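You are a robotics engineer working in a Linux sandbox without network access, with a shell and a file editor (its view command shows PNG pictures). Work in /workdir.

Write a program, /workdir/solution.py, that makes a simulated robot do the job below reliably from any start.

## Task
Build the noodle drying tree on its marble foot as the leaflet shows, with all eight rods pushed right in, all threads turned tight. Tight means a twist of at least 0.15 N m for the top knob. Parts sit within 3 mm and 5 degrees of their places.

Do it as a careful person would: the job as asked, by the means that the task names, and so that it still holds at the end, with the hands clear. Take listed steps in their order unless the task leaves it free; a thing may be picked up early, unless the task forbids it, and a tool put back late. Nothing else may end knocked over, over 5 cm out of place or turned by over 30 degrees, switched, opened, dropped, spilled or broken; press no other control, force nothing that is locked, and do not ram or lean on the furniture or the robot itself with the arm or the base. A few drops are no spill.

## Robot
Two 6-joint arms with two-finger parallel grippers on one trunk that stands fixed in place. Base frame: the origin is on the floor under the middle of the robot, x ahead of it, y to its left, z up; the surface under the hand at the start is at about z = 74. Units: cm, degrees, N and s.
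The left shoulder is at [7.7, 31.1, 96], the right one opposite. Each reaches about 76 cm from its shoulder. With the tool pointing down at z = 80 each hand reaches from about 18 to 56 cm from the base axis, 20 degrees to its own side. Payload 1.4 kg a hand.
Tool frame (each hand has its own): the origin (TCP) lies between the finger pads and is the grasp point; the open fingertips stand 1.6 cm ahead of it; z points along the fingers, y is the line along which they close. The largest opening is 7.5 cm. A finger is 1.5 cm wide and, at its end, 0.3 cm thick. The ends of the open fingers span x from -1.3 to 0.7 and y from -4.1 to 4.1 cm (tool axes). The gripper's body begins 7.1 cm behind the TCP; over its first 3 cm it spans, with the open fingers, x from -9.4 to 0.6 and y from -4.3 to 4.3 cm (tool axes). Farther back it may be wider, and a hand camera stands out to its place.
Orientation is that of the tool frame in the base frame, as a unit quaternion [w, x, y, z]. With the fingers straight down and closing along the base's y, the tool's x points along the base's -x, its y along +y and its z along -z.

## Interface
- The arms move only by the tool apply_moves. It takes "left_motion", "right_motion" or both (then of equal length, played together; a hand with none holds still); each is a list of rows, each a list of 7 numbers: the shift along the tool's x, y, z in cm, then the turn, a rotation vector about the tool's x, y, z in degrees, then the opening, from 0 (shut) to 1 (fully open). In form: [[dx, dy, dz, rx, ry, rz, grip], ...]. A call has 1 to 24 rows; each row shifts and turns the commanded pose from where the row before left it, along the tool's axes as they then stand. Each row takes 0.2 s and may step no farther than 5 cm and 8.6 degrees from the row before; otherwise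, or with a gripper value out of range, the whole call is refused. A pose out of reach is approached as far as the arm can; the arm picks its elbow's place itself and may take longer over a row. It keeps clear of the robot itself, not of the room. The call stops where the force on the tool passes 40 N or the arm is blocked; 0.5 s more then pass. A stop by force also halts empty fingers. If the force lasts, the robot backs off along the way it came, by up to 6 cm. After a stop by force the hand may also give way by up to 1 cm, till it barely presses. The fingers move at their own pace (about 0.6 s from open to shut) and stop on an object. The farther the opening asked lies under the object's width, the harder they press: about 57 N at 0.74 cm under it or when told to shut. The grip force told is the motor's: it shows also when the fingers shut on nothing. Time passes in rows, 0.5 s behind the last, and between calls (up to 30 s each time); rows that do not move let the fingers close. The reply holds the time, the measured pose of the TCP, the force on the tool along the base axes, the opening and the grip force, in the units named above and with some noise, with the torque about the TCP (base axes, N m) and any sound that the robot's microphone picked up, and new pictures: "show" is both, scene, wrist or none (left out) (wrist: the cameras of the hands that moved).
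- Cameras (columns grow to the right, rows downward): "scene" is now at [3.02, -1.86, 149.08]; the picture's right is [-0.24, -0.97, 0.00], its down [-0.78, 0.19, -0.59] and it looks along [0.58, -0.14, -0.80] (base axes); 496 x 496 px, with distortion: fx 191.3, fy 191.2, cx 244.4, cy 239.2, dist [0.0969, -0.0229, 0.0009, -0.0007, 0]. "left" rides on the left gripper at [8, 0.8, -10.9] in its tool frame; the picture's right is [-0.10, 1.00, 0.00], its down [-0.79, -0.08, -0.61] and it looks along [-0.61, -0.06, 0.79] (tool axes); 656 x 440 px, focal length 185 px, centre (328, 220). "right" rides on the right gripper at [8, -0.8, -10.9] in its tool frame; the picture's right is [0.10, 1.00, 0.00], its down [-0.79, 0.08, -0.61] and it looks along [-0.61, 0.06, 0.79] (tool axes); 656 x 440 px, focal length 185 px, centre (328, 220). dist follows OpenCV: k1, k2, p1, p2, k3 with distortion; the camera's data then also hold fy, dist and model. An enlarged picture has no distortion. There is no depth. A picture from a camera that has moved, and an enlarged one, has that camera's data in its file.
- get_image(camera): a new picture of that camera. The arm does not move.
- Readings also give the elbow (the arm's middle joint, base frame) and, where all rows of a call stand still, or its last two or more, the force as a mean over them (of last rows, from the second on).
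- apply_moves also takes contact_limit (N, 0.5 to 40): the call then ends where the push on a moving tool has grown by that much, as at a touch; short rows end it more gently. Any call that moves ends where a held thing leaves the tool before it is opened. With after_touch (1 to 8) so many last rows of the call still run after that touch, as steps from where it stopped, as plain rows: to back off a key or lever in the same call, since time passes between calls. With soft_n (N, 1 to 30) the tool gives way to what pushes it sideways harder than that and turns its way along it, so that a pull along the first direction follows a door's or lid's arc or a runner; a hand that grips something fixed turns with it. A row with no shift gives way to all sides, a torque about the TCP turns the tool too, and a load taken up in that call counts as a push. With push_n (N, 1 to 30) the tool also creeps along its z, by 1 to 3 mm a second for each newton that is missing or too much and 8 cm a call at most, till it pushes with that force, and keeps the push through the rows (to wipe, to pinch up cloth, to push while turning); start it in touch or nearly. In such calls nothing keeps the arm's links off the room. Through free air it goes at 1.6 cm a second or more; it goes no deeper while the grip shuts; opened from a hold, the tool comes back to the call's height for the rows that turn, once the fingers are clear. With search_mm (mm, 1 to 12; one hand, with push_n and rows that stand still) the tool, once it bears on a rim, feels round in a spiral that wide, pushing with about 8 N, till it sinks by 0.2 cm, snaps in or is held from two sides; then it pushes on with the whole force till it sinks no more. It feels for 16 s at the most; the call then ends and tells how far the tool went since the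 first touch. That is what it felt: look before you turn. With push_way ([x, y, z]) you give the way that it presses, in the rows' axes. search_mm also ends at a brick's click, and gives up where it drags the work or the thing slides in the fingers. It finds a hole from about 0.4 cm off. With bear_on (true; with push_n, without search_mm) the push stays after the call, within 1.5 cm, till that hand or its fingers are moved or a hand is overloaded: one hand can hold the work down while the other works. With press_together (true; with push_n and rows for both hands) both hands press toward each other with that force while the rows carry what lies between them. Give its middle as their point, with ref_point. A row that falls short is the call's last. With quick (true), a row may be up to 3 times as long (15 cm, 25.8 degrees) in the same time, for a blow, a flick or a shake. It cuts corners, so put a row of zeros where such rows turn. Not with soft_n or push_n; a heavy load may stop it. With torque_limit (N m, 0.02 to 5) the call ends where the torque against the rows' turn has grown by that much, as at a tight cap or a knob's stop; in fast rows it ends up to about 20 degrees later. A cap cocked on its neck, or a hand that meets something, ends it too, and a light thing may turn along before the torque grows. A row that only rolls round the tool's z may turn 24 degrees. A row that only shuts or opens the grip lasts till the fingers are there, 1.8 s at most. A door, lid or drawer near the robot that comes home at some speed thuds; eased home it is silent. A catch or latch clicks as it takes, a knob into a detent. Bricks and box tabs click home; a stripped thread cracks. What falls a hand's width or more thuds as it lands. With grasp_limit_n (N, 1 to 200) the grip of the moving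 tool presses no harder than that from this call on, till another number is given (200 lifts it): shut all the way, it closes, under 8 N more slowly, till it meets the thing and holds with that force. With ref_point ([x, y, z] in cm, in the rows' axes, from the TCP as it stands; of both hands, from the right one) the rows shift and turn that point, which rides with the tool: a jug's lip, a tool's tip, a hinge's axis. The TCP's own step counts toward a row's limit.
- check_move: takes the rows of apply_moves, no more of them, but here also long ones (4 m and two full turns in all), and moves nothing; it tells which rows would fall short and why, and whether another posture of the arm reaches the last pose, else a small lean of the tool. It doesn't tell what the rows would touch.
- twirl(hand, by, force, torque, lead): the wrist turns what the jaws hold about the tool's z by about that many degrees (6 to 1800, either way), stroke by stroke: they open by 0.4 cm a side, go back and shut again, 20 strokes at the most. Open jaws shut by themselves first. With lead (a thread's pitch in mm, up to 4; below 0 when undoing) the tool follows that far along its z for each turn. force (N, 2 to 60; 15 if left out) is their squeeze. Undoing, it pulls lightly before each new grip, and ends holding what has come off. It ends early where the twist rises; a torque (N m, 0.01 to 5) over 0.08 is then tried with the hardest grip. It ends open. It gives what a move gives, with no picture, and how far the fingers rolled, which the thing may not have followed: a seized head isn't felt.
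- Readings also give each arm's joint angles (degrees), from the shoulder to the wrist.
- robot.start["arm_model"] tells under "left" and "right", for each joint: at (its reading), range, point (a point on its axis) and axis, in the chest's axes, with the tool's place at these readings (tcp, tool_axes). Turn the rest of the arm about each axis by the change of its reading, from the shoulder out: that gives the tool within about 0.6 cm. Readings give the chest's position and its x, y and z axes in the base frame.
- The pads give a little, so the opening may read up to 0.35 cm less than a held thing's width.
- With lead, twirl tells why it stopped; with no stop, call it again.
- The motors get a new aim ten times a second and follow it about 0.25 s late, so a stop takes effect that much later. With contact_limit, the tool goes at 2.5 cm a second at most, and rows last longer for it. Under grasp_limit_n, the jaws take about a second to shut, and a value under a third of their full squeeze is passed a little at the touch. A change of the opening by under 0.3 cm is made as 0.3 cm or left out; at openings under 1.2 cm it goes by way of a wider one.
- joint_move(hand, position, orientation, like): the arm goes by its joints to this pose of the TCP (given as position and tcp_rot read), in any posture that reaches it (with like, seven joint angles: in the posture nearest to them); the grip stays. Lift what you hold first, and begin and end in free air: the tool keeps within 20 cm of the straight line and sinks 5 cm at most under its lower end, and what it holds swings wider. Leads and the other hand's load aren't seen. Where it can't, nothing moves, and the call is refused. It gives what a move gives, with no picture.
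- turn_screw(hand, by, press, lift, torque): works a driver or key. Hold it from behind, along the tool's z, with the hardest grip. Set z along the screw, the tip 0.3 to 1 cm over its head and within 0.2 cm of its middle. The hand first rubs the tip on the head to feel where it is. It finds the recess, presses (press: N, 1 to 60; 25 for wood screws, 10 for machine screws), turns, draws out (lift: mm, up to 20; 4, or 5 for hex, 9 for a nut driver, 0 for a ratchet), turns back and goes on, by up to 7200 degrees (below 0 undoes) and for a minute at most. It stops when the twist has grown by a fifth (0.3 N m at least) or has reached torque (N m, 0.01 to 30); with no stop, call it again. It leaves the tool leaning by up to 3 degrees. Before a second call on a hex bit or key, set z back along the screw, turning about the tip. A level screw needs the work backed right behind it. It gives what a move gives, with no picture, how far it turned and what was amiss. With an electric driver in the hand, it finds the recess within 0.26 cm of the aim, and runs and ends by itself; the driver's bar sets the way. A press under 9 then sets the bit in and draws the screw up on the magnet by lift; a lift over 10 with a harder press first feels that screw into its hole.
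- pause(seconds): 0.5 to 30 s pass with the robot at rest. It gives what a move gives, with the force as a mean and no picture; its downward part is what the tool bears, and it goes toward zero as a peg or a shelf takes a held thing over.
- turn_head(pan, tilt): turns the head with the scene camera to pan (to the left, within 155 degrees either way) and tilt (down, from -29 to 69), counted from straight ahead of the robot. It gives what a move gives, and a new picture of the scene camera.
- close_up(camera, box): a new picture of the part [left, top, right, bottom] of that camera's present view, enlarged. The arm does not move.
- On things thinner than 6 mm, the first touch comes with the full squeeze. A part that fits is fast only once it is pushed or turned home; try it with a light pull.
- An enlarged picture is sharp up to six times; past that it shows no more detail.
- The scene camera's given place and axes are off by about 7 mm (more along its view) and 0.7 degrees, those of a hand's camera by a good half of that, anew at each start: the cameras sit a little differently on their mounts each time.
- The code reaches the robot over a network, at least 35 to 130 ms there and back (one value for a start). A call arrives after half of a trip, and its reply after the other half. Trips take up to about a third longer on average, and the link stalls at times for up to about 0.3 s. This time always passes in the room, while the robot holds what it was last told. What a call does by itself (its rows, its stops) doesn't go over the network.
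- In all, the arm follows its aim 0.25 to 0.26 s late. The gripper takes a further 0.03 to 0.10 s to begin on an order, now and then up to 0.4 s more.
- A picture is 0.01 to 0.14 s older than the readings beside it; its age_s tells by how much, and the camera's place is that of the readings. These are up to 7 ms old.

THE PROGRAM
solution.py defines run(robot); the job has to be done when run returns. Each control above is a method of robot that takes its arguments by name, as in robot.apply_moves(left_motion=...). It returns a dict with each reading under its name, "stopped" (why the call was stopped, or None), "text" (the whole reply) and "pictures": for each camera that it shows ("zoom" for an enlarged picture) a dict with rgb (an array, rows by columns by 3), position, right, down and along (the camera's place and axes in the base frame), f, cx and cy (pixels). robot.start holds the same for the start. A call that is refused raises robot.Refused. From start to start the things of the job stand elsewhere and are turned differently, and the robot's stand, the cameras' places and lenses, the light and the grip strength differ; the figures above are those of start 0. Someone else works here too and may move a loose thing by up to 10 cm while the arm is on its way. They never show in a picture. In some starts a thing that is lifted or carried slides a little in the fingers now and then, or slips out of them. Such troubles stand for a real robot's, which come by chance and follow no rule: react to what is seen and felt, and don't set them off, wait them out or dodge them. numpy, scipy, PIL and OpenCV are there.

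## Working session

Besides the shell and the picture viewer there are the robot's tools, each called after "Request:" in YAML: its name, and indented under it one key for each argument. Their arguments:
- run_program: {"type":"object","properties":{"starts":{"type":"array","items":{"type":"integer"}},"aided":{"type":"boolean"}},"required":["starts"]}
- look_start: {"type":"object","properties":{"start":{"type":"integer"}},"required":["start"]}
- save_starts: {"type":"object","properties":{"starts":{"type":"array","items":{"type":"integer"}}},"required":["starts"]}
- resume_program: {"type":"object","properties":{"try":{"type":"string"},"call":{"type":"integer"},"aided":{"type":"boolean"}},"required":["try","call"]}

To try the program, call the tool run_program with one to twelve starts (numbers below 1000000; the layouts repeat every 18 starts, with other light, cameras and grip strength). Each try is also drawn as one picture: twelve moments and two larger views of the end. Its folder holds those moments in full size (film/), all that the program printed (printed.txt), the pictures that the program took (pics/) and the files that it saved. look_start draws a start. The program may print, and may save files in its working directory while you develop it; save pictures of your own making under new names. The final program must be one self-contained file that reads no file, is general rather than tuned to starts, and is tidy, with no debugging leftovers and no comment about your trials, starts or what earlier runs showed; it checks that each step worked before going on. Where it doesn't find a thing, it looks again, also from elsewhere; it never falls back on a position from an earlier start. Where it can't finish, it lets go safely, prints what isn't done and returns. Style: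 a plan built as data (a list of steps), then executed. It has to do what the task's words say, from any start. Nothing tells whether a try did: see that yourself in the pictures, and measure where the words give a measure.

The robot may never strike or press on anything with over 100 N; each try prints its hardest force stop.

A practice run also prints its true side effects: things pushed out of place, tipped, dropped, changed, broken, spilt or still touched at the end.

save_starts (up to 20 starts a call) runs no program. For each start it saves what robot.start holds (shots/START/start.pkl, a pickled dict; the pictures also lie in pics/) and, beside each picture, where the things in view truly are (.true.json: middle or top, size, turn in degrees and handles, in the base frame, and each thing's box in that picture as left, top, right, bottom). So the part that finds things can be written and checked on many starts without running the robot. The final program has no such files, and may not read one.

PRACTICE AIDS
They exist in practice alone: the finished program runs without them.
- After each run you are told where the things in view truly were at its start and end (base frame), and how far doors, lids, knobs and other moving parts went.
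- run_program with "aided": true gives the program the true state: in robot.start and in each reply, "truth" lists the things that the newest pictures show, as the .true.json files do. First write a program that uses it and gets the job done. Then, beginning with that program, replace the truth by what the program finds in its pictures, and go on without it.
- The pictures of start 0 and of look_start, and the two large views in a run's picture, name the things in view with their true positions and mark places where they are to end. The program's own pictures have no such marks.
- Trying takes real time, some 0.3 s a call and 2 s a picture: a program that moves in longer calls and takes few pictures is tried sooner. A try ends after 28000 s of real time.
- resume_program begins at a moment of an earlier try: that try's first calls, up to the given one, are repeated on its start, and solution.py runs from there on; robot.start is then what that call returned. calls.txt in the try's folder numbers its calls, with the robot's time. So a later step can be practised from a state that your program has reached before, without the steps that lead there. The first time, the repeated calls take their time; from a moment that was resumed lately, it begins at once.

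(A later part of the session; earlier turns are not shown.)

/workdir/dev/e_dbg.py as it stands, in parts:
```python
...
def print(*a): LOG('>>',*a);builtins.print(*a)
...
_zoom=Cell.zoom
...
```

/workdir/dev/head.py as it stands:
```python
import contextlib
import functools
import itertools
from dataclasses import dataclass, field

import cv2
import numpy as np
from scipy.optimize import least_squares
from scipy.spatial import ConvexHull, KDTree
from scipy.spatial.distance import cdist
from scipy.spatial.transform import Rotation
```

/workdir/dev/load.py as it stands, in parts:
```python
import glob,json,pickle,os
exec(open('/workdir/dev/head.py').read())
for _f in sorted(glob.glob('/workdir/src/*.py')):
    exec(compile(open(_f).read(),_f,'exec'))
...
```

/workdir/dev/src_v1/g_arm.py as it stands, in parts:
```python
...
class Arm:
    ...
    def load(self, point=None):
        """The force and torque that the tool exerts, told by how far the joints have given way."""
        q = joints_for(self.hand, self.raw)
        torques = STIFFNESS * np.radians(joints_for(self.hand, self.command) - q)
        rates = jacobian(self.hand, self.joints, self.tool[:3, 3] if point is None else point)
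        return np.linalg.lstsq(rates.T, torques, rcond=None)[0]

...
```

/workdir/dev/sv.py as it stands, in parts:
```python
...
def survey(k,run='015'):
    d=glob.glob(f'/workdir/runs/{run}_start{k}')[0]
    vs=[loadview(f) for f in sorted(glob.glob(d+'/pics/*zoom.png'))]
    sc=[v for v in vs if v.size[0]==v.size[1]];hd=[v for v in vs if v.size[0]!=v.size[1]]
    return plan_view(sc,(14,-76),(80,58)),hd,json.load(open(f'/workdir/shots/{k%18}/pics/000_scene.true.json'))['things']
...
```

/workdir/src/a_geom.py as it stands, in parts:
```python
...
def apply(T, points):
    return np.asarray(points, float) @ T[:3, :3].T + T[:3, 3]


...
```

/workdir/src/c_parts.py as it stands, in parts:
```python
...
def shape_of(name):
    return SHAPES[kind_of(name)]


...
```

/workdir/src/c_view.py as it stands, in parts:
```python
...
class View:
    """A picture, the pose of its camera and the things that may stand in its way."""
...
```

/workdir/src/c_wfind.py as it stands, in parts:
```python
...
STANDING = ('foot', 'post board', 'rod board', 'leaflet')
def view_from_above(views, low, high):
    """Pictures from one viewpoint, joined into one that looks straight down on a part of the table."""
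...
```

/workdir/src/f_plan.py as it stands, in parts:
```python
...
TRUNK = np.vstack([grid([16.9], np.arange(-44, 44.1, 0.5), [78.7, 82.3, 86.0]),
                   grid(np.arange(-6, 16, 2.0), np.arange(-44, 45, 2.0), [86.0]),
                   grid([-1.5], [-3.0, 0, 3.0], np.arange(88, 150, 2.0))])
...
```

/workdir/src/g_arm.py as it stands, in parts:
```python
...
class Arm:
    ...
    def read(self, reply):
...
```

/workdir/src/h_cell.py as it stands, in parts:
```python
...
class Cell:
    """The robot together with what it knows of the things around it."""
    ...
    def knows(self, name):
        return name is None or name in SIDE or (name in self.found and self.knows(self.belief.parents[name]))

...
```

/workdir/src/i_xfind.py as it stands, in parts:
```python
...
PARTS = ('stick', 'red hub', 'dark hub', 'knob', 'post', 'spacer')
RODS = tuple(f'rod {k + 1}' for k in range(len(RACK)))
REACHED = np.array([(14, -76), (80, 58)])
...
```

View /tmp/m.png

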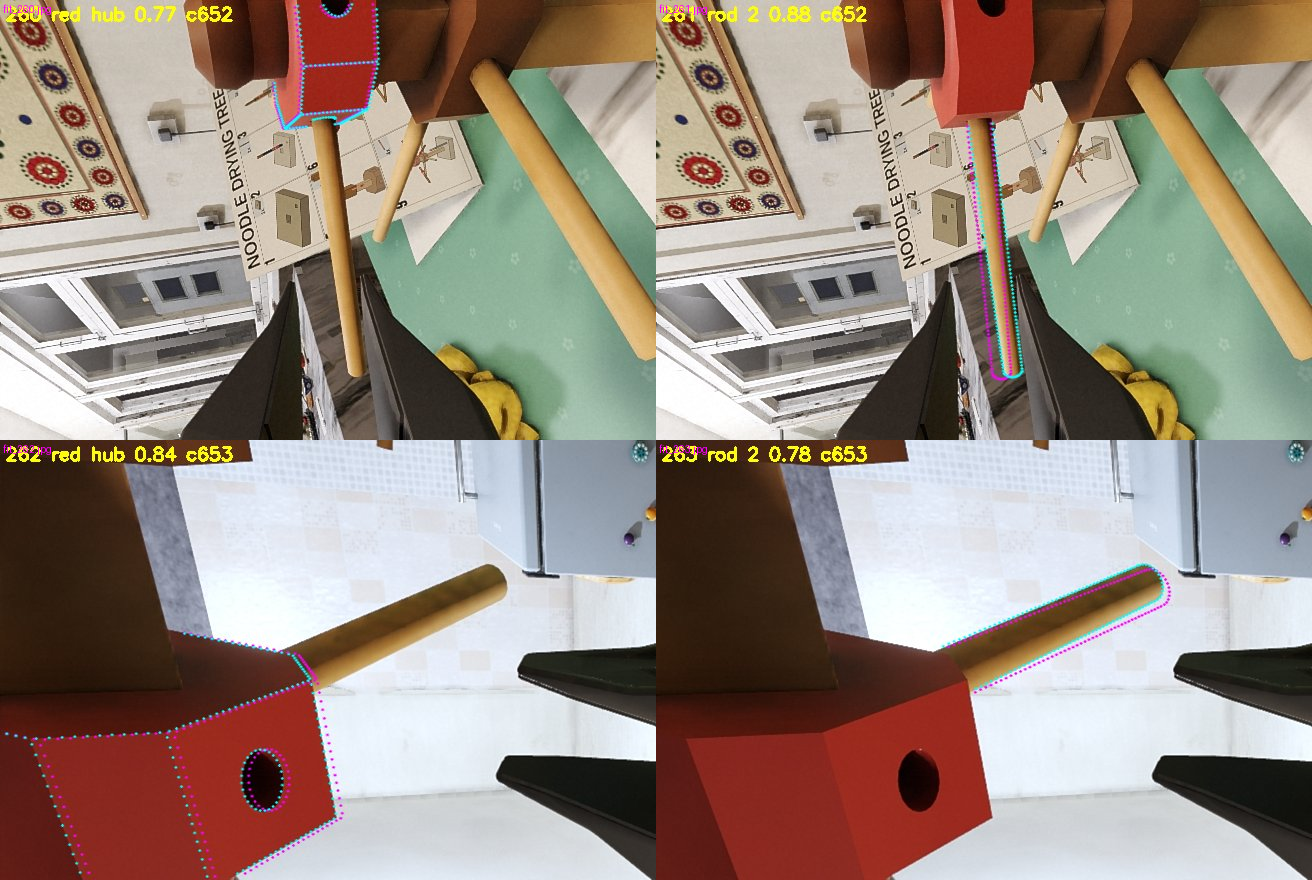

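```bash
cd /workdir; cut -c1-150 runs/032_start29/dbg.txt | head -120; cat src/i_xfind.py
```

```text
 search1 c22 scene foot mark 0.92 [47.69 -9.21 76.17] tilt 0
  fit2 c22 scene foot sup 0.87 n 457 d [-0.02  0.    0.03  0.05  0.    0.01]
 search3 c22 scene post board mark 0.67 [ 76.54 -34.51  74.67] tilt 0
  fit4 c22 scene post board sup 0.65 n 207 d [ 0.    0.    0.    0.02 -0.    0.01]
 search5 c22 scene rod board mark 0.97 [42.76 15.84 74.45] tilt 0
  fit6 c22 scene rod board sup 0.93 n 284 d [-0.   -0.    0.01  0.02  0.03  0.01]
 search7 c22 scene leaflet mark 0.76 [ 65.26 -44.28  76.47] tilt 0
  fit8 c22 scene leaflet sup 0.91 n 127 d [-0.13 -0.08 -1.12  0.02  0.01 -0.02]
  fit9 c22 scene rod 1 sup 0.66 n 182 d [-0.02  0.01 -0.   -0.05  0.01 -0.13]
  fit10 c22 scene rod 2 sup 0.67 n 182 d [-0.   -0.    0.   -0.01  0.   -0.  ]
  fit11 c22 scene rod 3 sup 0.59 n 183 d [-0.    0.   -0.01  0.01 -0.   -0.01]
  fit12 c22 scene rod 4 sup 0.58 n 183 d [ 0.01  0.    0.01 -0.02  0.01  0.04]
  fit13 c22 scene rod 5 sup 0.68 n 183 d [ 0.    0.   -0.   -0.02  0.   -0.01]
  fit14 c22 scene rod 6 sup 0.55 n 183 d [-0.    0.    0.01 -0.06  0.02 -0.02]
  fit15 c22 scene rod 7 sup 0.67 n 180 d [-0.17  0.08 -0.38  0.05 -0.01 -0.62]
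  fit16 c22 scene rod 8 sup 0.69 n 181 d [-0.18  0.08 -0.4   0.06 -0.02 -0.48]
 search17 c22 scene stick mark 0.00
 search18 c22 scene red hub mark 0.00
 search19 c22 scene dark hub mark 0.52 [71.69 49.47 77.02] tilt 90
 search20 c22 scene knob mark 0.55 [71.9  49.18 76.02] tilt 19
 search21 c22 scene post mark 0.30 [75.12 48.82 75.01] tilt 90
 search22 c22 scene spacer mark 0.49 [72.73 49.76 75.34] tilt 90
  fit23 c26 left  foot sup 0.84 n 342 d [-0.41 -0.23  0.06 -2.71  0.93  1.05]
  fit24 c28 left  foot sup 0.81 n 385 d [-0.06 -0.03  0.16 -0.27  0.02  0.06]
  fit25 c30 left  foot sup 0.72 n 455 d [ 0.02  0.06 -0.18  0.03  0.38 -0.06]
  fit26 c35 right foot sup 0.86 n 367 d [-1.67 -0.5  -1.1  -1.44  5.07  2.33]
  fit27 c37 right foot sup 0.78 n 404 d [-0.09  0.32  0.02  0.3   0.28  0.28]
  fit28 c39 right foot sup 0.75 n 376 d [0.   0.07 0.03 0.02 0.13 0.08]
 search29 c58 scene stick mark 0.78 [ 48.87 -36.95  74.52] tilt 89
  fit30 c58 scene stick sup 0.81 n 403 d [-0.   -0.   -0.   -0.09 -0.05 -0.04]
  fit31 c60 right foot sup 0.70 n 78 d [-0.43  0.08 -0.06 -0.03  0.21  0.16]
 search32 c60 right stick mark 0.75 [ 48.18 -36.04  74.99] tilt 90
  fit33 c60 right stick sup 0.69 n 393 d [-0.03  0.01  0.05 -0.03 -0.1  -0.02]
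 search34 c79 scene red hub mark 0.91 [ 41.96 -39.37  76.13] tilt 1
  fit35 c79 scene red hub sup 0.79 n 412 d [-0.    0.01  0.01  0.17 -0.03  0.07]
  fit36 c81 right stick sup 0.70 n 346 d [-0.35  0.01  0.15  0.73  0.15  0.65]
 search37 c81 right red hub mark 0.90 [ 41.86 -39.08  76.23] tilt 0
  fit38 c81 right red hub sup 0.79 n 306 d [-0.   -0.    0.01  0.03  0.05 -0.03]
 search39 c100 scene dark hub mark 0.87 [ 38.71 -54.21  76.41] tilt 16
  fit40 c100 scene dark hub sup 0.85 n 322 d [-0.04 -0.    0.01 -0.23  0.62 -0.59]
 search41 c102 right dark hub mark 0.91 [ 38.68 -54.11  76.12] tilt 16
  fit42 c102 right dark hub sup 0.81 n 310 d [ 0.    0.   -0.    0.01  0.01  0.  ]
 search43 c121 scene knob mark 0.79 [ 48.42 -50.34  75.72] tilt 0
  fit44 c121 scene knob sup 0.79 n 258 d [-0.01  0.01  0.01  0.04  0.06 -0.  ]
  fit45 c123 right stick sup 0.48 n 127 d [ 0.05  0.26  0.   -0.66 -0.39 -0.32]
  fit46 c123 right red hub sup 0.76 n 131 d [-0.21 -0.03  0.06  0.14  0.2   0.23]
  fit47 c123 right dark hub sup 0.80 n 130 d [ 0.11  0.01 -0.01 -0.61 -0.25  0.29]
 search48 c123 right knob mark 0.62 [ 47.75 -49.44  76.6 ] tilt 1
  fit49 c123 right knob sup 0.55 n 269 d [-0.01  0.    0.03  0.   -0.12  0.  ]
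 search50 c142 scene post mark 0.85 [ 53.53 -38.75  75.67] tilt 89
  fit51 c142 scene post sup 0.79 n 638 d [-0.01  0.01  0.02 -0.07 -0.14 -0.04]
  fit52 c144 right foot sup 0.80 n 86 d [-0.16 -0.02 -0.43 -0.25  0.25 -0.06]
  fit53 c144 right post board sup 0.76 n 113 d [-0.12 -0.06  0.13  0.21 -0.02 -0.17]
  fit54 c144 right stick sup 0.46 n 301 d [-0.12  0.02  0.39  0.98 -0.36  0.58]
  fit55 c144 right red hub sup 0.81 n 406 d [-0.05  0.13 -0.01 -0.14 -0.59 -0.17]
  fit56 c144 right knob sup 0.79 n 234 d [ 0.13 -0.07 -0.14 -0.38  0.29 -0.99]
 search57 c144 right post mark 0.92 [ 53.22 -38.29  76.01] tilt 90
  fit58 c144 right post sup 0.87 n 628 d [-0.03 -0.    0.02  0.06 -0.02  0.1 ]
 search59 c163 scene spacer mark 0.86 [ 33.59 -44.73  75.81] tilt 1
  fit60 c163 scene spacer sup 0.81 n 247 d [-0.    0.01  0.01  0.02 -0.08  0.15]
  fit61 c165 right red hub sup 0.84 n 166 d [-0.03 -0.15 -0.1   0.01 -0.   -0.18]
  fit62 c165 right dark hub sup 0.76 n 283 d [-0.03 -0.03  0.05 -0.09 -0.07  0.03]
  fit63 c165 right knob sup 0.80 n 139 d [ 0.   -0.    0.05  0.13 -0.16 -1.41]
 search64 c165 right spacer mark 0.72 [ 33.36 -44.02  76.5 ] tilt 0
  fit65 c165 right spacer sup 0.71 n 316 d [-0.01 -0.01  0.05  0.09 -0.03  0.26]
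TAKE c165 cpu87 dark hub right cost 1.64 [-0.42  0.    2.61] skew 0 lean 25
  fit66 c167 right dark hub sup 0.84 n 304 d [ 0.12  0.14 -0.02  0.    0.45  0.07]
  fit67 c169 right dark hub sup 0.82 n 304 d [-0.11 -0.02 -0.12  0.12  0.15 -0.23]
c172 t192 cpu88 taken right p [ 37.43 -55.46  81.69] F [ 0.1 -0.4 -2.2] gap 5.96 [-0.06 -0.   -0.08  0.   -0.04 -0.  ]
SET DOWN dark hub [32. -8. 74.] [0. 0. 1.] 0
>> Stopped: the stick lies where it cannot be taken.
>> Not done: stand the lifting stick in the foot.
>> Not done: stand the post in the foot.
>> Not done: slide the dark hub onto the post.
>> Not done: slide the spacer onto the post.
>> Not done: slide the red hub onto the post.
>> Not done: screw the knob on tight.
>> Not done: push four rods into the dark hub.
>> Not done: push four rods into the red hub.
# ---------------------------------------------------------------- finding things on the table

PARTS = ('stick', 'red hub', 'dark hub', 'knob', 'post', 'spacer')
RODS = tuple(f'rod {k + 1}' for k in range(len(RACK)))
REACHED = np.array([(14, -76), (80, 58)])
BLIND_SPOT = np.array([20, -30, TABLE])    # the plate hides the table's near edge from the head
LEAST_MARK = {'rod': 0.45, 'post board': 0.45, 'post': 0.5}


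def scene_from_above(cell):
    """All of the table that the arms reach, from the scene camera's enlarged pictures."""
    for arm in cell.arms.values():
        rest(arm)
    points = grid(np.arange(14, 72, 2.0), np.arange(-76, 60, 2.0), [TABLE + 1])
    pixels, size = cell.pixels('scene camera', points)
    pixels, side = pixels[within(pixels, 0, size, 0)], size[0] // SHARP_ZOOM + 1
    tiles = np.unique((pixels - pixels.min(axis=0)) // (side - 9), axis=0)
    lows = np.clip(pixels.min(axis=0) + tiles * (side - 9) - 4, 0, size - side).astype(int)
    return view_from_above([cell.zoom('scene camera', low, low + side) for low in lows], *REACHED)


def take_in(cell, view, name, T):
    """Enter a thing that shows at T in a picture."""
    kind, standing = kind_of(name), name in STANDING
    if standing:
        height = TABLE - shape_of(name).corners()[:, 2].min()
        level_pose = frame((*T[:2, 3], height), Z, T[:3, 0])
        cell.enter(name, level_pose, doubt((5, 5, 0.05), (0.1, 0.1, 20)))
    else:
        drop = cell.room().drop(apply(T, part_points(kind)))
        drop, height = (drop, 0.15) if abs(drop) < 0.8 else (0, 0.6)
        cell.enter(name, shift(z=-drop) @ T, lying_doubt(kind, T, 5, height, tilt_doubt(kind, T), 20))
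    if not cell.measure(view, name, (T, lying_doubt(kind, T, 0.1, 0.4, tilt_doubt(kind, T) / 2, 1)), 0.2):
        cell.enter(name, T, lying_doubt(kind, T, 0.7, 0.5, tilt_doubt(kind, T), 4))


def spot(cell, plan, name, allowed=None, sharp=None):
    """Search a view from above for a thing, and enter it if it is there."""
    kind, guesses = kind_of(name), [cell.belief[name]] if sharp and cell.knows(name) else []
    cell.forget(name)
    for view in filter(None, (plan, sharp)):
        cell.prepare(view, name)
    for other in set(cell.things) - plan.crossed:
        cross_out(plan, other, cell.belief[other])
        plan.crossed.add(other)
    if allowed is None:
        places = plan.at_level(np.indices(plan.size)[:, ::8, ::8].T, TABLE)
        allowed = cv2.resize(np.uint8(cell.table.distance(places) < -2.5), plan.size) > 0
    mark, T = search(plan, kind, allowed, cell.room(), sharp, guesses)
    cell.note_search(plan, sharp, name, mark, T)
    if mark < LEAST_MARK.get(kind, 0.55):
        return False
    take_in(cell, sharp or plan, name, T @ turn(Z, 180) if kind == 'post board' and T[0, 1] < 0 else T)
    cell.unsure.add(name)
    return True


def note_clutter(cell, plan, top):
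    """Big things on the table that are no part of the job are kept clear of as well."""
    rest_of = top & ~plan.tint('green') & ~plan.blanked
    for name in cell.things:
        rest_of &= ~footprint(plan, name, cell.belief[name], 2 * int(SCALE))
    rest_of = cv2.morphologyEx(np.uint8(rest_of), cv2.MORPH_OPEN, np.ones((int(9 * SCALE),) * 2))
    rest_of = cv2.dilate(rest_of, np.ones((int(5 * SCALE),) * 2)) > 0
    stride = int(2 * SCALE)
    places = plan.at_level(np.argwhere(rest_of[::stride, ::stride])[:, ::-1] * stride, TABLE)
    cell.furniture = np.vstack([TRUNK, places + 2 * Z, places + 5 * Z])
    plan.blank(rest_of)


def survey(cell):
    """Find the table, the foot, the boards, the leaflet and the parts with the scene camera."""
    plan = scene_from_above(cell)
    top = table_top(plan)
    if top.mean() < 0.2:
        raise Trouble('the table was not found')
    rim = plan.at_level(cv2.convexHull(np.argwhere(top[::4, ::4])[:, ::-1].astype(np.int32))[:, 0] * 4, TABLE)
    behind_plate = PLATE.hides(np.eye(4), rim * (1, 0, 1) - X / 2, plan.camera[:3, 3], 0.2)
    rim = np.vstack([rim, rim[behind_plate] - 6 * X])
    cell.table = Convex(np.vstack([rim - 50 * Z, rim + 50 * Z]))
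    for name in STANDING:
        spot(cell, plan, name, top)
    note_clutter(cell, plan, top)
    for name, slot in zip(RODS, RACK if cell.knows('rod board') else ()):
        cell.prepare(plan, name)
        _, mark, T = sighting(plan, 'rod', cell.belief['rod board'] @ slot)
        if mark > 0.33:
            take_in(cell, plan, name, frame(T[:3, 3], T[:3, 2], Z))
    for name in PARTS:
        spot(cell, plan, name)


def scan(cell, name, middle, radius):
    """Search the table around a place with a hand's camera."""
    points = middle + grid((-radius, radius), (-radius, radius), [0])
    for arm in sorted(cell.arms.values(), key=lambda a: norm(arm_base(a.hand) - middle)):
        if not arm.held:
            rest(cell.other(arm))
            if watch(cell, arm, np.vstack([points, [middle] * 4]), along(-Z), skip=[name], stay=0):
                view = cell.snap(arm.camera, points)
                cell.measure_others(view, name)
                plan = view_from_above([view], middle[:2] - radius - 4, middle[:2] + radius + 4)
                return spot(cell, plan, name, sharp=view)
    return False


def inspect(cell, name):
    """Look closely at how a thing lies; tell whether it is there."""
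    shape = shape_of(name)
    radius = np.linalg.norm(shape.corners() - shape.middle, axis=1).max()
    if scan(cell, name, apply(cell.belief[name], shape.middle), 0.8 * radius + 3):
        cell.unsure.discard(name)
        return True
    cell.forget(name)
    return False


def find(cell, name):
    """Make sure of where a thing is; if need be, look for it all over the table with the hands."""
    last = apply(cell.belief[name], shape_of(name).middle) if name in cell.belief.values else BLIND_SPOT
    if cell.knows(name) and (name not in cell.unsure or inspect(cell, name)):
        return
    if spot(cell, scene_from_above(cell), name) and inspect(cell, name):
        return
    if scan(cell, name, np.r_[last[:2], TABLE + 1], 13) and inspect(cell, name):
        return
    places = grid((20, 37, 54), np.arange(-56, 57, 16), [TABLE + 1])
    for place in sorted(places, key=lambda p: norm(p - last) + 15 * (p[0] > 20)):
        if cell.table.distance(place) < 0 and scan(cell, name, place, 11) and inspect(cell, name):
            return
    raise Missing(f'the {name} was not found')


def calibrate(cell, arm):
    """Learn the errors of an arm and its camera by looking at the foot from three sides."""
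    rest(cell.other(arm))
    cell.calibrate_hand(arm)
    bearing, seen = heading(cell.belief['foot'][:3, 3] - arm_base(arm.hand)), []
    for swing, dip in ((0, 75), (45, 45), (-45, 45)):
        corners = apply(cell.belief['foot'], shape_of('foot').corners())
        watch(cell, arm, corners, along(rot(Z * (bearing + swing)) @ rot(Y * dip) @ X), skip=['foot'], stay=0)
        seen += cell.look(arm.camera, 'foot')
    if len(seen) < 2:
        raise Lost('foot', 'the foot is not where it was')
    cell.unsure.discard('foot')
```

View /workdir/runs/032_start29/film.png

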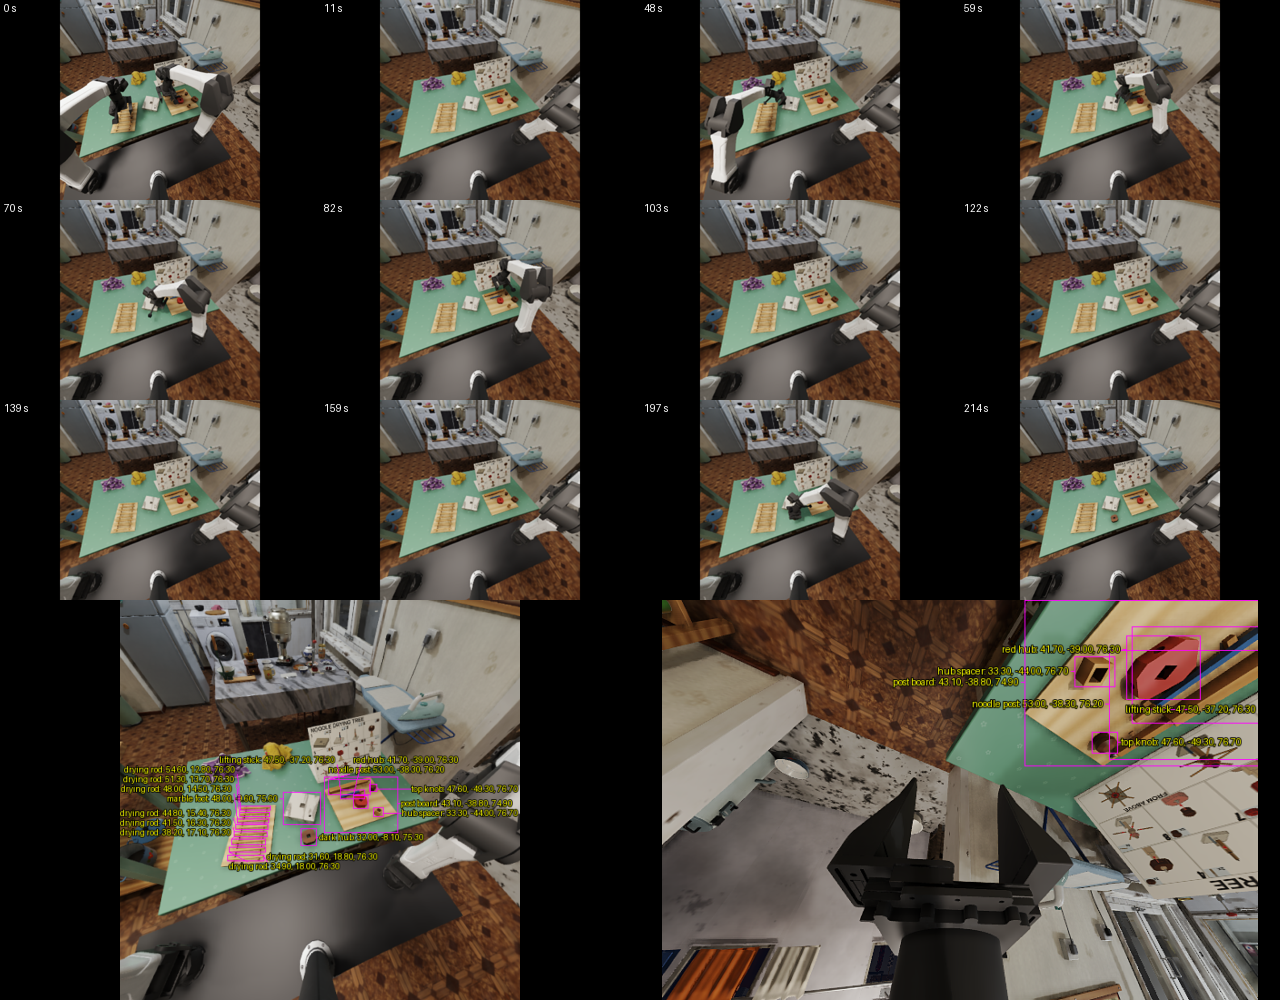

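```bash
cd /workdir; cat src/c_wfind.py; grep -n STANDING src/*.py | head -4; grep -h "search[0-9]* c22 scene \(post board\|leaflet\)" runs/03[02]*/dbg.txt runs/028*/dbg.txt; ls runs/032_start29/ | head -20; ls dev/sv.py && cat dev/sv.py
```

```text
# ---------------------------------------------------------------- finding things in a picture

SCALE = 12.0    # pixels to the cm in a view from above
# For each kind: its colour, and how it may lie as (tilt, spins about its own axis, span of headings).
SLIGHT_SPINS = tuple(range(0, 90, 6))
HUB_LIES = [(0, (0,), 90), (16, SLIGHT_SPINS, 360), (90, (0, 45), 180)]
LOOKS = {'post board': ('wood', [(0, (0,), 180)]), 'rod board': ('wood', [(0, (0,), 180)]),
         'leaflet': ('pale', [(0, (0,), 120)]), 'foot': ('pale', [(0, (0,), 360)]),
         'stick': ('blue', [(90, (0,), 360)]), 'post': ('wood', [(90, (0,), 360)]),
         'dark hub': ('brown', HUB_LIES), 'red hub': ('red', HUB_LIES),
         'spacer': ('wood', [(0, (0,), 90), (25, SLIGHT_SPINS[::2], 360), (90, (0,), 180), (70, (0,), 360)]),
         'knob': ('brown', [(0, (0,), 1), (25, (0,), 360), (78, (0,), 360), (100, (0,), 360), (180, (0,), 1)]),
         'rod': ('wood', [(90, (0,), 180)])}
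STANDING = ('foot', 'post board', 'rod board', 'leaflet')


def view_from_above(views, low, high):
    """Pictures from one viewpoint, joined into one that looks straight down on a part of the table."""
    eye = views[0].camera[:3, 3]
    size = np.round((np.asarray(high) - low) * SCALE).astype(int)[::-1]
    picture = {'rgb': np.zeros((size[1], size[0], 3), np.uint8), 'f': SCALE * (eye[2] - TABLE),
               'cx': (high[1] - eye[1]) * SCALE, 'cy': (high[0] - eye[0]) * SCALE}
    plan = View(picture, frame(eye, -Z, -Y), views[0].name)
    plan.bend, plan.blanked[:] = inv(views[0].camera) @ plan.camera, True
    for view in views:
        lenses = [np.array([[v.f, 0, v.centre[0]], [0, v.f, v.centre[1]], [0, 0, 1]]) for v in (view, plan)]
        warp = lenses[1] @ plan.bend[:3, :3].T @ np.linalg.inv(lenses[0])
        seen = cv2.warpPerspective(np.ones(view.rgb.shape[:2], np.uint8), warp, size, flags=cv2.INTER_NEAREST)
        seen = cv2.erode(seen, np.ones((9, 9))) > 0
        smooth = cv2.GaussianBlur(view.rgb, (0, 0), max(0.1, 0.4 * (view.f / plan.f - 1)))
        plan.rgb[seen], plan.blanked[seen] = cv2.warpPerspective(smooth, warp, size, flags=cv2.INTER_CUBIC)[seen], False
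    return plan


def filled(view, polygons, grow=0):
    """A mask of the convex hulls of some groups of pixels."""
    mask = np.zeros(view.rgb.shape[:2], np.uint8)
    for pixels in polygons:
        cv2.fillConvexPoly(mask, cv2.convexHull(np.clip(np.round(pixels), -1e4, 1e4).astype(np.int32)), 1)
    return cv2.dilate(mask, np.ones((2 * grow + 1,) * 2)) > 0


def table_top(view):
    """The mask of the green table with all that lies on it."""
    green = cv2.morphologyEx(view.tint('green').astype(np.uint8), cv2.MORPH_OPEN, np.ones((25, 25)))
    return filled(view, [np.argwhere(green[::4, ::4])[:, ::-1] * 4] if green.any() else [])


def footprint(view, name, T, grow):
    return filled(view, [view.project(apply(T, solid.points)) for solid in shape_of(name).solids], grow)


def cross_out(view, name, T):
    """Blank what a known thing accounts for; where parts may lie on it, only its rims."""
    if not shape_of(name).slabs:
        view.blank(footprint(view, name, T, 2))
    for top, halves in shape_of(name).slabs:
        rim = apply(T @ top, at_height(square(2) * halves, 0))
        rim = view.project(np.stack([rim, at_height(rim[:, :2], TABLE)], axis=1))
        for sides in ((0, 1), (2, 3)), ((1, 2), (3, 0)):
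            strips = [np.vstack([rim[a], rim[b]]) for a, b in sides]
            k = direction_of(strips[0][2:3] - strips[0][:1])[0] + DIRECTIONS // 2
            view.blank(filled(view, strips, 3), (k - 1, k, k + 1))


def candidates(view, kind, lie, colour, allowed, count):
    """Rough poses at which a thing, lying in one way, best matches edges and colour from above."""
    shape, (tilt, spins, span) = SHAPES[kind], lie
    corners = shape.corners() - shape.middle
    radius = min(np.linalg.norm(corners, axis=1).max(), 20)
    reach = 3 if radius < 6 else 4 if radius < 9 else 6
    step, stride = np.degrees(1.4 * reach / SCALE / radius), 2 * reach // 3
    if len(spins) > 2:
        turns = [rot(level(way) * tilt) @ rot(Z * spin) for way in range(0, span, 45) for spin in spins]
    else:
        ways = np.arange(-span / 2, span / 2, step)
        turns = [rot(Z * way) @ rot(Y * tilt) @ rot(Z * spin) for way in ways for spin in spins]
    edges, tints = view.evidence(reach).reshape(-1), colour.astype(np.float32)
    near = cv2.blur(tints, (int(SCALE * min(radius, 6)),) * 2) > (0.08 if kind in ('stick', 'rod') else 0.3)
    spots = np.argwhere((allowed & near)[::stride, ::stride])[:, ::-1] * stride
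    tiles = np.unique(spots // (0.25 * view.f), axis=0, return_inverse=True)[1].ravel()
    flat, found = np.array([1, view.size[0]]), []
    for here, R in itertools.product([spots[tiles == tile] for tile in np.unique(tiles)], turns):
        height, centre = TABLE + 0.7 * (kind not in STANDING) - (corners @ R[2]).min(), here.mean(axis=0)
        T = pose(view.at_level(centre, height), R) @ pose(-shape.middle)
        fill = np.round(view.project(apply(T, shape.filling)) - centre).astype(int) @ flat
        share = tints.take((here @ flat)[:, None] + fill, mode='clip').mean(axis=1)
        here, share = here[share > 0.45], share[share > 0.45]
        points, tangents = shape.showing(T, view.camera[:3, 3]) if len(here) else ([], [])
        if len(points):
            some = spread(len(points), 70)
            pixels, normals = view.trace(T, points[some], tangents[some])
            rim = np.round(pixels - centre).astype(int) @ flat + direction_of(normals) * tints.size
            scores = edges.take((here @ flat)[:, None] + rim, mode='clip').mean(axis=1) * share ** 0.5
            place = view.at_level(here[scores.argmax()], height)
            found.append((scores.max(), pose(place, R) @ pose(-shape.middle)))
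    return [T for _, T in sorted(found, key=lambda f: -f[0])[:count]]


def lowered(view, kind, T, room):
    """A pose moved along the line of sight till the thing rests on what is under it."""
    sight = unit(apply(T, SHAPES[kind].middle) - view.camera[:3, 3])
    shifts = np.arange(-4.5, 4, 0.05)[:, None] * sight / -sight[2]
    points = apply(T, part_points(kind))
    sunk = room.height(points[spread(len(points), 150)] + shifts[:, None]) < -0.3
    return pose(shifts[max(0, sunk.argmax() - 6)]) @ T


def lying_doubt(kind, T, across, height, tilt, yaw):
    """The doubt about a thing on the table, given for its middle."""
    carry = lever(-T[:3, :3] @ SHAPES[kind].middle)
    return carry @ doubt((across, across, height), (tilt, tilt, yaw)) @ carry.T


def lies_flat(T):
    return np.abs(T[2, :3]).max() > np.cos(np.radians(5))


def tilt_doubt(kind, T):
    return 0.4 if kind in STANDING else 1.5 if lies_flat(T) else 6.0


def mark_for(view, shape, T, colour):
    """How well edges and colour bear a pose out, from 0 to 1, and how much of the thing shows."""
    points, tangents = view.visible(shape, T)
    inner = apply(T, shape.filling)
    inner = view.project(inner[~view.hidden(inner)])
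    columns, rows = np.round(inner[view.inside(inner)]).astype(int).T
    if len(points) < 12 or len(rows) < 0.4 * len(shape.filling):
        return 0.0, 0
    pixels, normals = view.trace(T, points, tangents)
    edges = view.evidence(0)[(direction_of(normals), *np.round(pixels).astype(int).T[::-1])]
    length = np.hypot(*(view.project(apply(T, points + shape.spacing * tangents)) - pixels).T)
    return float(np.average(edges, weights=length) * colour[rows, columns].mean() ** 0.5), length.sum()


def sighting(view, kind, T):
    """Fit a thing near a rough pose; gives a rank among its like, the mark and the pose."""
    belief = np.linalg.inv(lying_doubt(kind, T, 0.4, 0.6, tilt_doubt(kind, T), 4))
    fineness = view.f / norm(T[:3, 3] - view.camera[:3, 3]) / SCALE * (2 if kind in STANDING else 1)
    reaches = [reach for reach in (12, 7, 4, 2.5) if reach < 5.5 * fineness] + [1.5, 1]
    T = refine([view], SHAPES[kind], T, T, belief, reaches).pose
    mark, length = mark_for(view, SHAPES[kind], T, view.tint(LOOKS[kind][0]) & ~view.blanked)
    return (mark - 0.35) * length ** 0.5 * (1 if lies_flat(T) else 0.85), mark, T


def search(view, kind, allowed, room, sharp=None, guesses=()):
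    """The likeliest pose of a kind of thing in a view from above, and its mark.

    The poses are judged in the sharp view, if there is one, along with any guesses.
    """
    tint, lies = LOOKS[kind]
    colour, found = view.tint(tint) & ~view.blanked, [(-np.inf, 0.0, None)]
    for T in guesses:
        found.append(sighting(sharp, kind, locate(sharp, SHAPES[kind], T, lying_doubt(kind, T, 0.5, 0.2, 1, 3)).pose))
    for lie in lies:
        for T in candidates(view, kind, lie, colour, allowed, 8 if len(lies) == 1 else 4):
            found.append(sighting(sharp or view, kind, T if kind in STANDING else lowered(view, kind, T, room)))
    return max(found, key=lambda f: f[0])[1:]
src/c_wfind.py:14:STANDING = ('foot', 'post board', 'rod board', 'leaflet')
src/c_wfind.py:84:        height, centre = TABLE + 0.7 * (kind not in STANDING) - (corners @ R[2]).min(), here.mean(axis=0)
src/c_wfind.py:120:    return 0.4 if kind in STANDING else 1.5 if lies_flat(T) else 6.0
src/c_wfind.py:140:    fineness = view.f / norm(T[:3, 3] - view.camera[:3, 3]) / SCALE * (2 if kind in STANDING else 1)
 search3 c22 scene post board mark 0.81 [ 43.24 -40.08  74.48] tilt 0
 search7 c22 scene leaflet mark 0.85 [ 66.84 -46.65  76.79] tilt 0
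 search3 c22 scene post board mark 0.67 [ 76.54 -34.51  74.67] tilt 0
 search7 c22 scene leaflet mark 0.76 [ 65.26 -44.28  76.47] tilt 0
calls.txt
dbg.txt
film
film.png
fit_022.jpg
fit_023.jpg
fit_024.jpg
fit_025.jpg
fit_026.jpg
fit_027.jpg
fit_028.jpg
fit_029.jpg
fit_031.jpg
fit_032.jpg
fit_033.jpg
fit_034.jpg
fit_036.jpg
fit_037.jpg
fit_038.jpg
fit_039.jpg
dev/sv.py
exec(open('/workdir/dev/load.py').read())
def plan_view(views, low, high, scale=12.0):
    eye = views[0].camera[:3, 3]
    size = np.round((np.array(high) - low) * scale).astype(int)[::-1]
    picture = {'rgb': np.zeros((size[1], size[0], 3), np.uint8), 'f': scale * (eye[2] - 75),
               'cx': (high[1] - eye[1]) * scale, 'cy': (high[0] - eye[0]) * scale}
    plan = View(picture, frame(eye, -Z, -Y), views[0].name)
    rays = plan.ray(np.stack(np.meshgrid(*map(np.arange, size)), axis=-1).astype(float))
    for view in views:
        pixels = view.project(eye + 100 * rays)
        seen = view.inside(pixels)
        plan.rgb[seen] = cv2.remap(view.rgb, pixels.astype(np.float32), None, cv2.INTER_CUBIC)[seen]
    return plan
def survey(k,run='015'):
    d=glob.glob(f'/workdir/runs/{run}_start{k}')[0]
    vs=[loadview(f) for f in sorted(glob.glob(d+'/pics/*zoom.png'))]
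    sc=[v for v in vs if v.size[0]==v.size[1]];hd=[v for v in vs if v.size[0]!=v.size[1]]
    return plan_view(sc,(14,-76),(80,58)),hd,json.load(open(f'/workdir/shots/{k%18}/pics/000_scene.true.json'))['things']
KS=(0,1,4,5,7,8,10,16)
if __name__=='__main__':
    P=[survey(k) for k in KS]
    sheet([p[0].rgb for p in P[:2]],'/tmp/a.png',1,1)
    sheet([p[0].rgb for p in P[2:]],'/tmp/b.png',2,.55)
```

```bash
cd /workdir; ls runs/032_start29/pics | head -8; ls runs/032_start29 | tail -5; cat dev/replay.py dev/e_common.py | head -80; cat src/h_cell.py
```

```text
000_left.json
000_left.png
000_right.json
000_right.png
000_scene.json
000_scene.png
006_zoom.json
006_zoom.png
log.pkl
pics
printed.txt
shots.pkl
solution.py
"""replay a run with its own solution.py, recording every measurement -> run/meas.pkl"""
import sys,os,glob,json,pickle,re
import numpy as np
from PIL import Image
run_dir=os.path.abspath(sys.argv[1]);upto=int(sys.argv[2]) if len(sys.argv)>2 else 10**9
src=open(run_dir+'/solution.py').read()
import tempfile;os.chdir(tempfile.mkdtemp())
exec(compile(src,'sol','exec'))
log=pickle.load(open(run_dir+'/log.pkl','rb'))
files=sorted(glob.glob(run_dir+'/pics/*_zoom.png'),key=lambda f:int(os.path.basename(f).split('_')[0]))
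class End(BaseException): pass
class R:
    class Refused(Exception): pass
    def __init__(s):
        s.i=0;s.start=log[0][2]
        for c,p in s.start['pictures'].items(): p['rgb']=np.array(Image.open(f'{run_dir}/pics/000_{c}.png').convert('RGB'))
    def __getattr__(s,n):
        def f(**kw):
            s.i+=1
            if s.i>=min(len(log),upto): raise End
            name,k,d=log[s.i];assert name==n,(s.i,name,n)
            d=dict(d);d['pictures']={c:dict(p,rgb=np.array(Image.open(files.pop(0)).convert('RGB'))) for c,p in d['pictures'].items()}
            return d
        return f
M=[];robot=R()
_rel=Belief.relate
def rel(self,name,other,T,information,noise=0.0):
    B=twice(self[other]).T
    M.append(dict(call=robot.i,name=name,other=other,rel=inv(self[other])@T,info=B@information@B.T,noise=B@(noise+np.zeros((6,6)))@B.T,motors={h:q.copy() for h,q in self.motors.items()},
        parent=self.parents.get(name),T=T,cam=self[other],head=self.head,vals={k:v.copy() for k,v in self.values.items()},gap=0))
    _rel(self,name,other,T,information,noise)
Belief.relate=rel
try: run(robot)
except End: pass
except AssertionError as e: print('diverged',e)
pickle.dump(M,open(run_dir+'/meas.pkl','wb'));print(len(M),robot.i)
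import pickle
class Rec:
    def __init__(s,r): s.r=r; s.start=r.start; s.Refused=r.Refused; s.log=[('start',{},s.strip(r.start))]
    def strip(s,d):
        d=dict(d); d['pictures']={c:{k:v for k,v in p.items() if k!='rgb'} for c,p in d.get('pictures',{}).items()}; return d
    def __getattr__(s,n):
        def f(**kw):
            o=getattr(s.r,n)(**kw); s.log.append((n,kw,s.strip(o))); return o
        return f
    def save(s): pickle.dump(s.log,open('log.pkl','wb'))
# ---------------------------------------------------------------- the robot and its cameras

SHARP_ZOOM = 6


def stated_camera(picture):
    return frame(picture['position'], picture['along'], np.array(picture['right'], float))


class Cell:
    """The robot together with what it knows of the things around it."""

    def __init__(self, robot):
        self.robot, self.belief = robot, Belief()
        self.arms = {hand: Arm(self, hand) for hand in SIDE}
        self.found, self.unsure, self.furniture, self.table = [], set(), TRUNK, None
        self.tried = {}    # for each part, the grasps with which it has been taken or missed
        self.lenses = {name + ' camera': picture for name, picture in robot.start['pictures'].items()}
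        self.belief.head = stated_camera(self.lenses['scene camera'])
        for arm in self.arms.values():
            arm.read(robot.start)

    def call(self, control, **arguments):
        reply = getattr(self.robot, control)(**arguments)
        if 'left_position' in reply:
            for arm in self.arms.values():
                arm.read(reply)
        return reply

    def other(self, arm):
        return next(a for a in self.arms.values() if a is not arm)

    def enter(self, name, T, cov):
        if name not in self.found:
            self.found.append(name)
        self.belief.put(name, T, cov)

    def forget(self, name):
        if name in self.found:
            self.found.remove(name)
            self.belief.attach(name, None)

    def knows(self, name):
        return name is None or name in SIDE or (name in self.found and self.knows(self.belief.parents[name]))

    @property
    def things(self):
        return [name for name in self.found if self.knows(name)]

    def room(self, arm=None, moved=None):
        """All that an arm may run into; without an arm, all that stands on the table.

        moved gives other poses to suppose for some things, or None to suppose them gone.
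        """
        poses = {name: self.belief[name] for name in self.things if self.belief.parents[name] not in SIDE}
        poses = {name: T for name, T in (poses | (moved or {})).items() if T is not None}
        points = [apply(T, part_points(kind_of(name))) for name, T in poses.items()]
        if arm:
            points.append(self.other(arm).body().points(self.other(arm).joints))
        slabs = [(T @ top, halves) for name, T in poses.items() for top, halves in shape_of(name).slabs]
        return Room(np.vstack([self.furniture, *points]), slabs)

    def screens(self, camera, skip=()):
        """What may hide a thing from a camera, and by how much to widen it."""
        screens = [(shape_of(name), self.belief[name], -0.3 if 'board' in name else 0.08)
                   for name in self.things if name not in skip]
        for arm in self.arms.values():
            if arm.hand not in skip:
                screens.append((gripper_shape(round(arm.gap, 1)), arm.tool, 0.12 if arm.camera == camera else 0.4))
        return screens + [(PLATE, np.eye(4), 0.2)]

    def pixels(self, camera, points):
        """Where points show in a camera's plain picture, and that picture's size."""
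        lens = self.lenses[camera]
        view, (k1, k2) = View(lens, self.belief[camera]), lens.get('dist', (0, 0))[:2]
        pixels = view.project(points) - view.centre
        r2 = np.minimum(((pixels / view.f) ** 2).sum(axis=1, keepdims=True), 2.5)
        return view.centre + pixels * (1 + k1 * r2 + k2 * r2 ** 2), view.size

    def zoom(self, camera, low, high):
        box = [int(round(v)) for v in (*low, *high)]
        picture = self.call('close_up', camera=camera.split()[0], box=box)['pictures']['zoom']
        return View(picture, self.belief[camera], camera)

    def snap(self, camera, points, margin=1.0):
        """An enlarged picture that takes in these points and a margin around them."""
        pixels, size = self.pixels(camera, points)
        border = margin * self.lenses[camera]['f'] / cdist(points, [self.belief[camera][:3, 3]]).min()
        low, high = np.clip([pixels.min(axis=0) - border, pixels.max(axis=0) + border], 0, size)
        half = size * np.clip(((high - low) / size).max(), 1 / SHARP_ZOOM, 1) / 2
        middle = np.clip((low + high) / 2, half, size - half)
        return self.zoom(camera, middle - half, middle + half)

    def prepare(self, view, name):
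        """Bring a picture's camera, and what may hide a thing in it, up to date."""
        view.camera, view.screens = self.belief[view.name] @ view.bend, self.screens(view.name, [name])

    def measure(self, view, name, near=None, least=0.4):
        """Fit a thing in a picture just taken and, if it is there, take that in.

        near is a pose with its doubt to start from, where the belief is too vague for that.
        """
        prior, cov = near or (self.belief[name], 2 * self.belief.doubt(name, view.name) + doubt(0.02, 0.1))
        self.prepare(view, name)
        fit = locate(view, shape_of(name), prior, cov)
        self.note(view, name, fit, prior)
        if fit.support < least or fit.count < 12:
            return False
        noise = self.sight_noise(view, name, fit.pose)
        self.belief.relate(name, view.name, unbiased(fit, prior, cov).pose, fit.information, noise)
        return True

    def measure_others(self, view, name):
        """Take in whatever else lies on the table and shows well in a picture of a thing."""
        for other in self.things:
            if other not in (name, 'leaflet') and self.belief.parents[other] is None:
                self.prepare(view, other)
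                points = view.visible(shape_of(other), self.belief[other])[0]
                if len(points) > (20 if other in STANDING else 90):
                    self.measure(view, other, least=0.65)

    @staticmethod
    def sight_noise(view, name, T):
        """What a fit can be off by because the drawn shape is not quite the real one."""
        seen = apply(T, view.visible(shape_of(name), T)[0])
        middle, size = seen.mean(axis=0), norm(np.ptp(seen, axis=0))
        sight = middle - view.camera[:3, 3]
        carry = lever(T[:3, 3] - middle)
        noise = doubt((0.012, 0.012, 0.012 + 0.04 * norm(sight) / size), 0.05 + 1.2 / size, frame(middle, sight))
        return carry @ noise @ carry.T

    def look(self, camera, *names, points=None, margin=1.5, least=0.4):
        """Take one picture of some things, or of these points of them; tell which were there."""
        if points is None:
            points = np.vstack([apply(self.belief[name], shape_of(name).corners()) for name in names])
        view = self.snap(camera, points, margin)
        return [name for name in names if self.measure(view, name, least=least)]

    def calibrate_hand(self, arm):
        """Find how a hand's camera sits on its mount from where the open fingers show."""
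        tips = np.array([(0.6, y, z) for y in (-5.5, 5.5) for z in (-3.5, 1.6)])
        view, tool = self.snap(arm.camera, apply(arm.tool, tips)), arm.tool
        cov = self.belief.doubt(arm.hand, arm.camera)
        fit = locate(view, gripper_shape(round(arm.gap, 1)), tool, cov)
        if fit.support > 0.6:
            noise = doubt((0.04, 0.01, 0.06), 0.3, tool)
            self.belief.relate(arm.hand, arm.camera, unbiased(fit, tool, cov).pose, fit.information, noise)
        return fit.support > 0.6

    def note_search(self, plan, sharp, name, mark, T):
        pass

    def note(self, view, name, fit, prior):
        pass
```

```bash
cd /workdir; cat > dev/sur.py <<'E'
"""offline: the survey of a run, with the present src"""
import sys,os,glob,pickle,json
import numpy as np
from PIL import Image
src=open('/workdir/dev/head.py').read()+''.join(open(f).read() for f in sorted(glob.glob('/workdir/src/*.py')))
exec(compile(src,'sol','exec'))
np.set_printoptions(precision=2,suppress=True,linewidth=200)
def load_survey(run_dir):
    log=pickle.load(open(run_dir+'/log.pkl','rb'));start=log[0][2]
    for c,p in start['pictures'].items(): p['rgb']=np.array(Image.open(f'{run_dir}/pics/000_{c}.png').convert('RGB'))
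    class R: pass
    R.start=start;cell=Cell(R);views=[]
    files=sorted(glob.glob(run_dir+'/pics/*_zoom.png'),key=lambda f:int(os.path.basename(f).split('_')[0]))
    for n,k,d in log[1:]:
        if n=='close_up':
            views.append(View(dict(d['pictures']['zoom'],rgb=np.array(Image.open(files.pop(0)).convert('RGB'))),cell.belief['scene camera'],'scene camera'))
        elif views: break
        elif 'left_position' in d:
            for a in cell.arms.values(): a.read(d)
    return cell,views
def do_survey(run_dir,verbose=True):
    global scene_from_above
    cell,views=load_survey(run_dir);cell.plans=[]
    def sfa(c): c.plans.append(view_from_above(views,*REACHED));return c.plans[-1]
    scene_from_above=sfa
    k=int(run_dir.split('start')[-1])%18
    truth={t['name']:t for t in json.load(open(f'/workdir/shots/{k}/pics/000_scene.true.json'))['things']}
    survey(cell);return cell,truth
if __name__=='__main__':
    for d in sys.argv[1:]:
        marks={}
        Cell.note_search=lambda s,p,sh,n,m,T:marks.__setitem__(n,m)
        cell,truth=do_survey(d)
        print(d,'furn',len(cell.furniture)-len(TRUNK),'rods',sum(map(cell.knows,RODS)),*(f"{n}:{marks.get(n,0):.2f}"+(str(np.round(apply(cell.belief[n],shape_of(n).middle)[:2]).astype(int)).replace(' ',',').replace(',,',',') if cell.knows(n) else '-') for n in STANDING+PARTS))
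        cv2.imwrite('/tmp/plan.png',cell.plans[0].rgb[...,::-1])
E
OMP_NUM_THREADS=1 python3 dev/sur.py runs/032_start29; grep -n "def tint" -A22 src/c_view.py; grep -n "TINTS" -A8 src/c_view.py | head -30
```

```text
runs/032_start29 furn 1022 rods 0 foot:0.24- post board:0.41- rod board:0.46- leaflet:0.65[29,12] stick:0.23- red hub:0.00- dark hub:0.43- knob:0.53- post:0.41- spacer:0.62[,25,-34]
89:    def tint(self, colour):
90-        """Where the picture has a colour."""
91-        if colour not in self.tints:
92-            tones = cv2.cvtColor(cv2.blur(self.rgb, (3, 3)) / np.float32(255), cv2.COLOR_RGB2HSV)
93-            (hue, saturation, _), (middle, width, least, most) = cv2.split(tones), COLOURS[colour]
94-            mask = (np.abs(wrap(hue - middle)) <= width) & (saturation >= least) & (saturation <= most)
95-            self.tints[colour] = mask & ~(self.tint('green') & (saturation > 0.15)) if colour == 'pale' else mask
96-        return self.tints[colour]
97-
98-    def hidden(self, points):
99-        hidden = np.zeros(len(points), bool)
100-        for screen, place, grow in self.screens:
101-            hidden |= screen.hides(place, points, self.camera[:3, 3], grow)
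102-        return hidden
103-
104-    def visible(self, shape, T):
105-        """The edge points of a shape at T that show in this picture, with their tangents."""
106-        points, tangents = shape.showing(T, self.camera[:3, 3])
107-        keep = self.inside(self.project(apply(T, points)))
108-        keep[keep] = ~self.hidden(apply(T, points[keep]))
109-        return points[keep], tangents[keep]
110-
111-    def trace(self, T, points, tangents):
```

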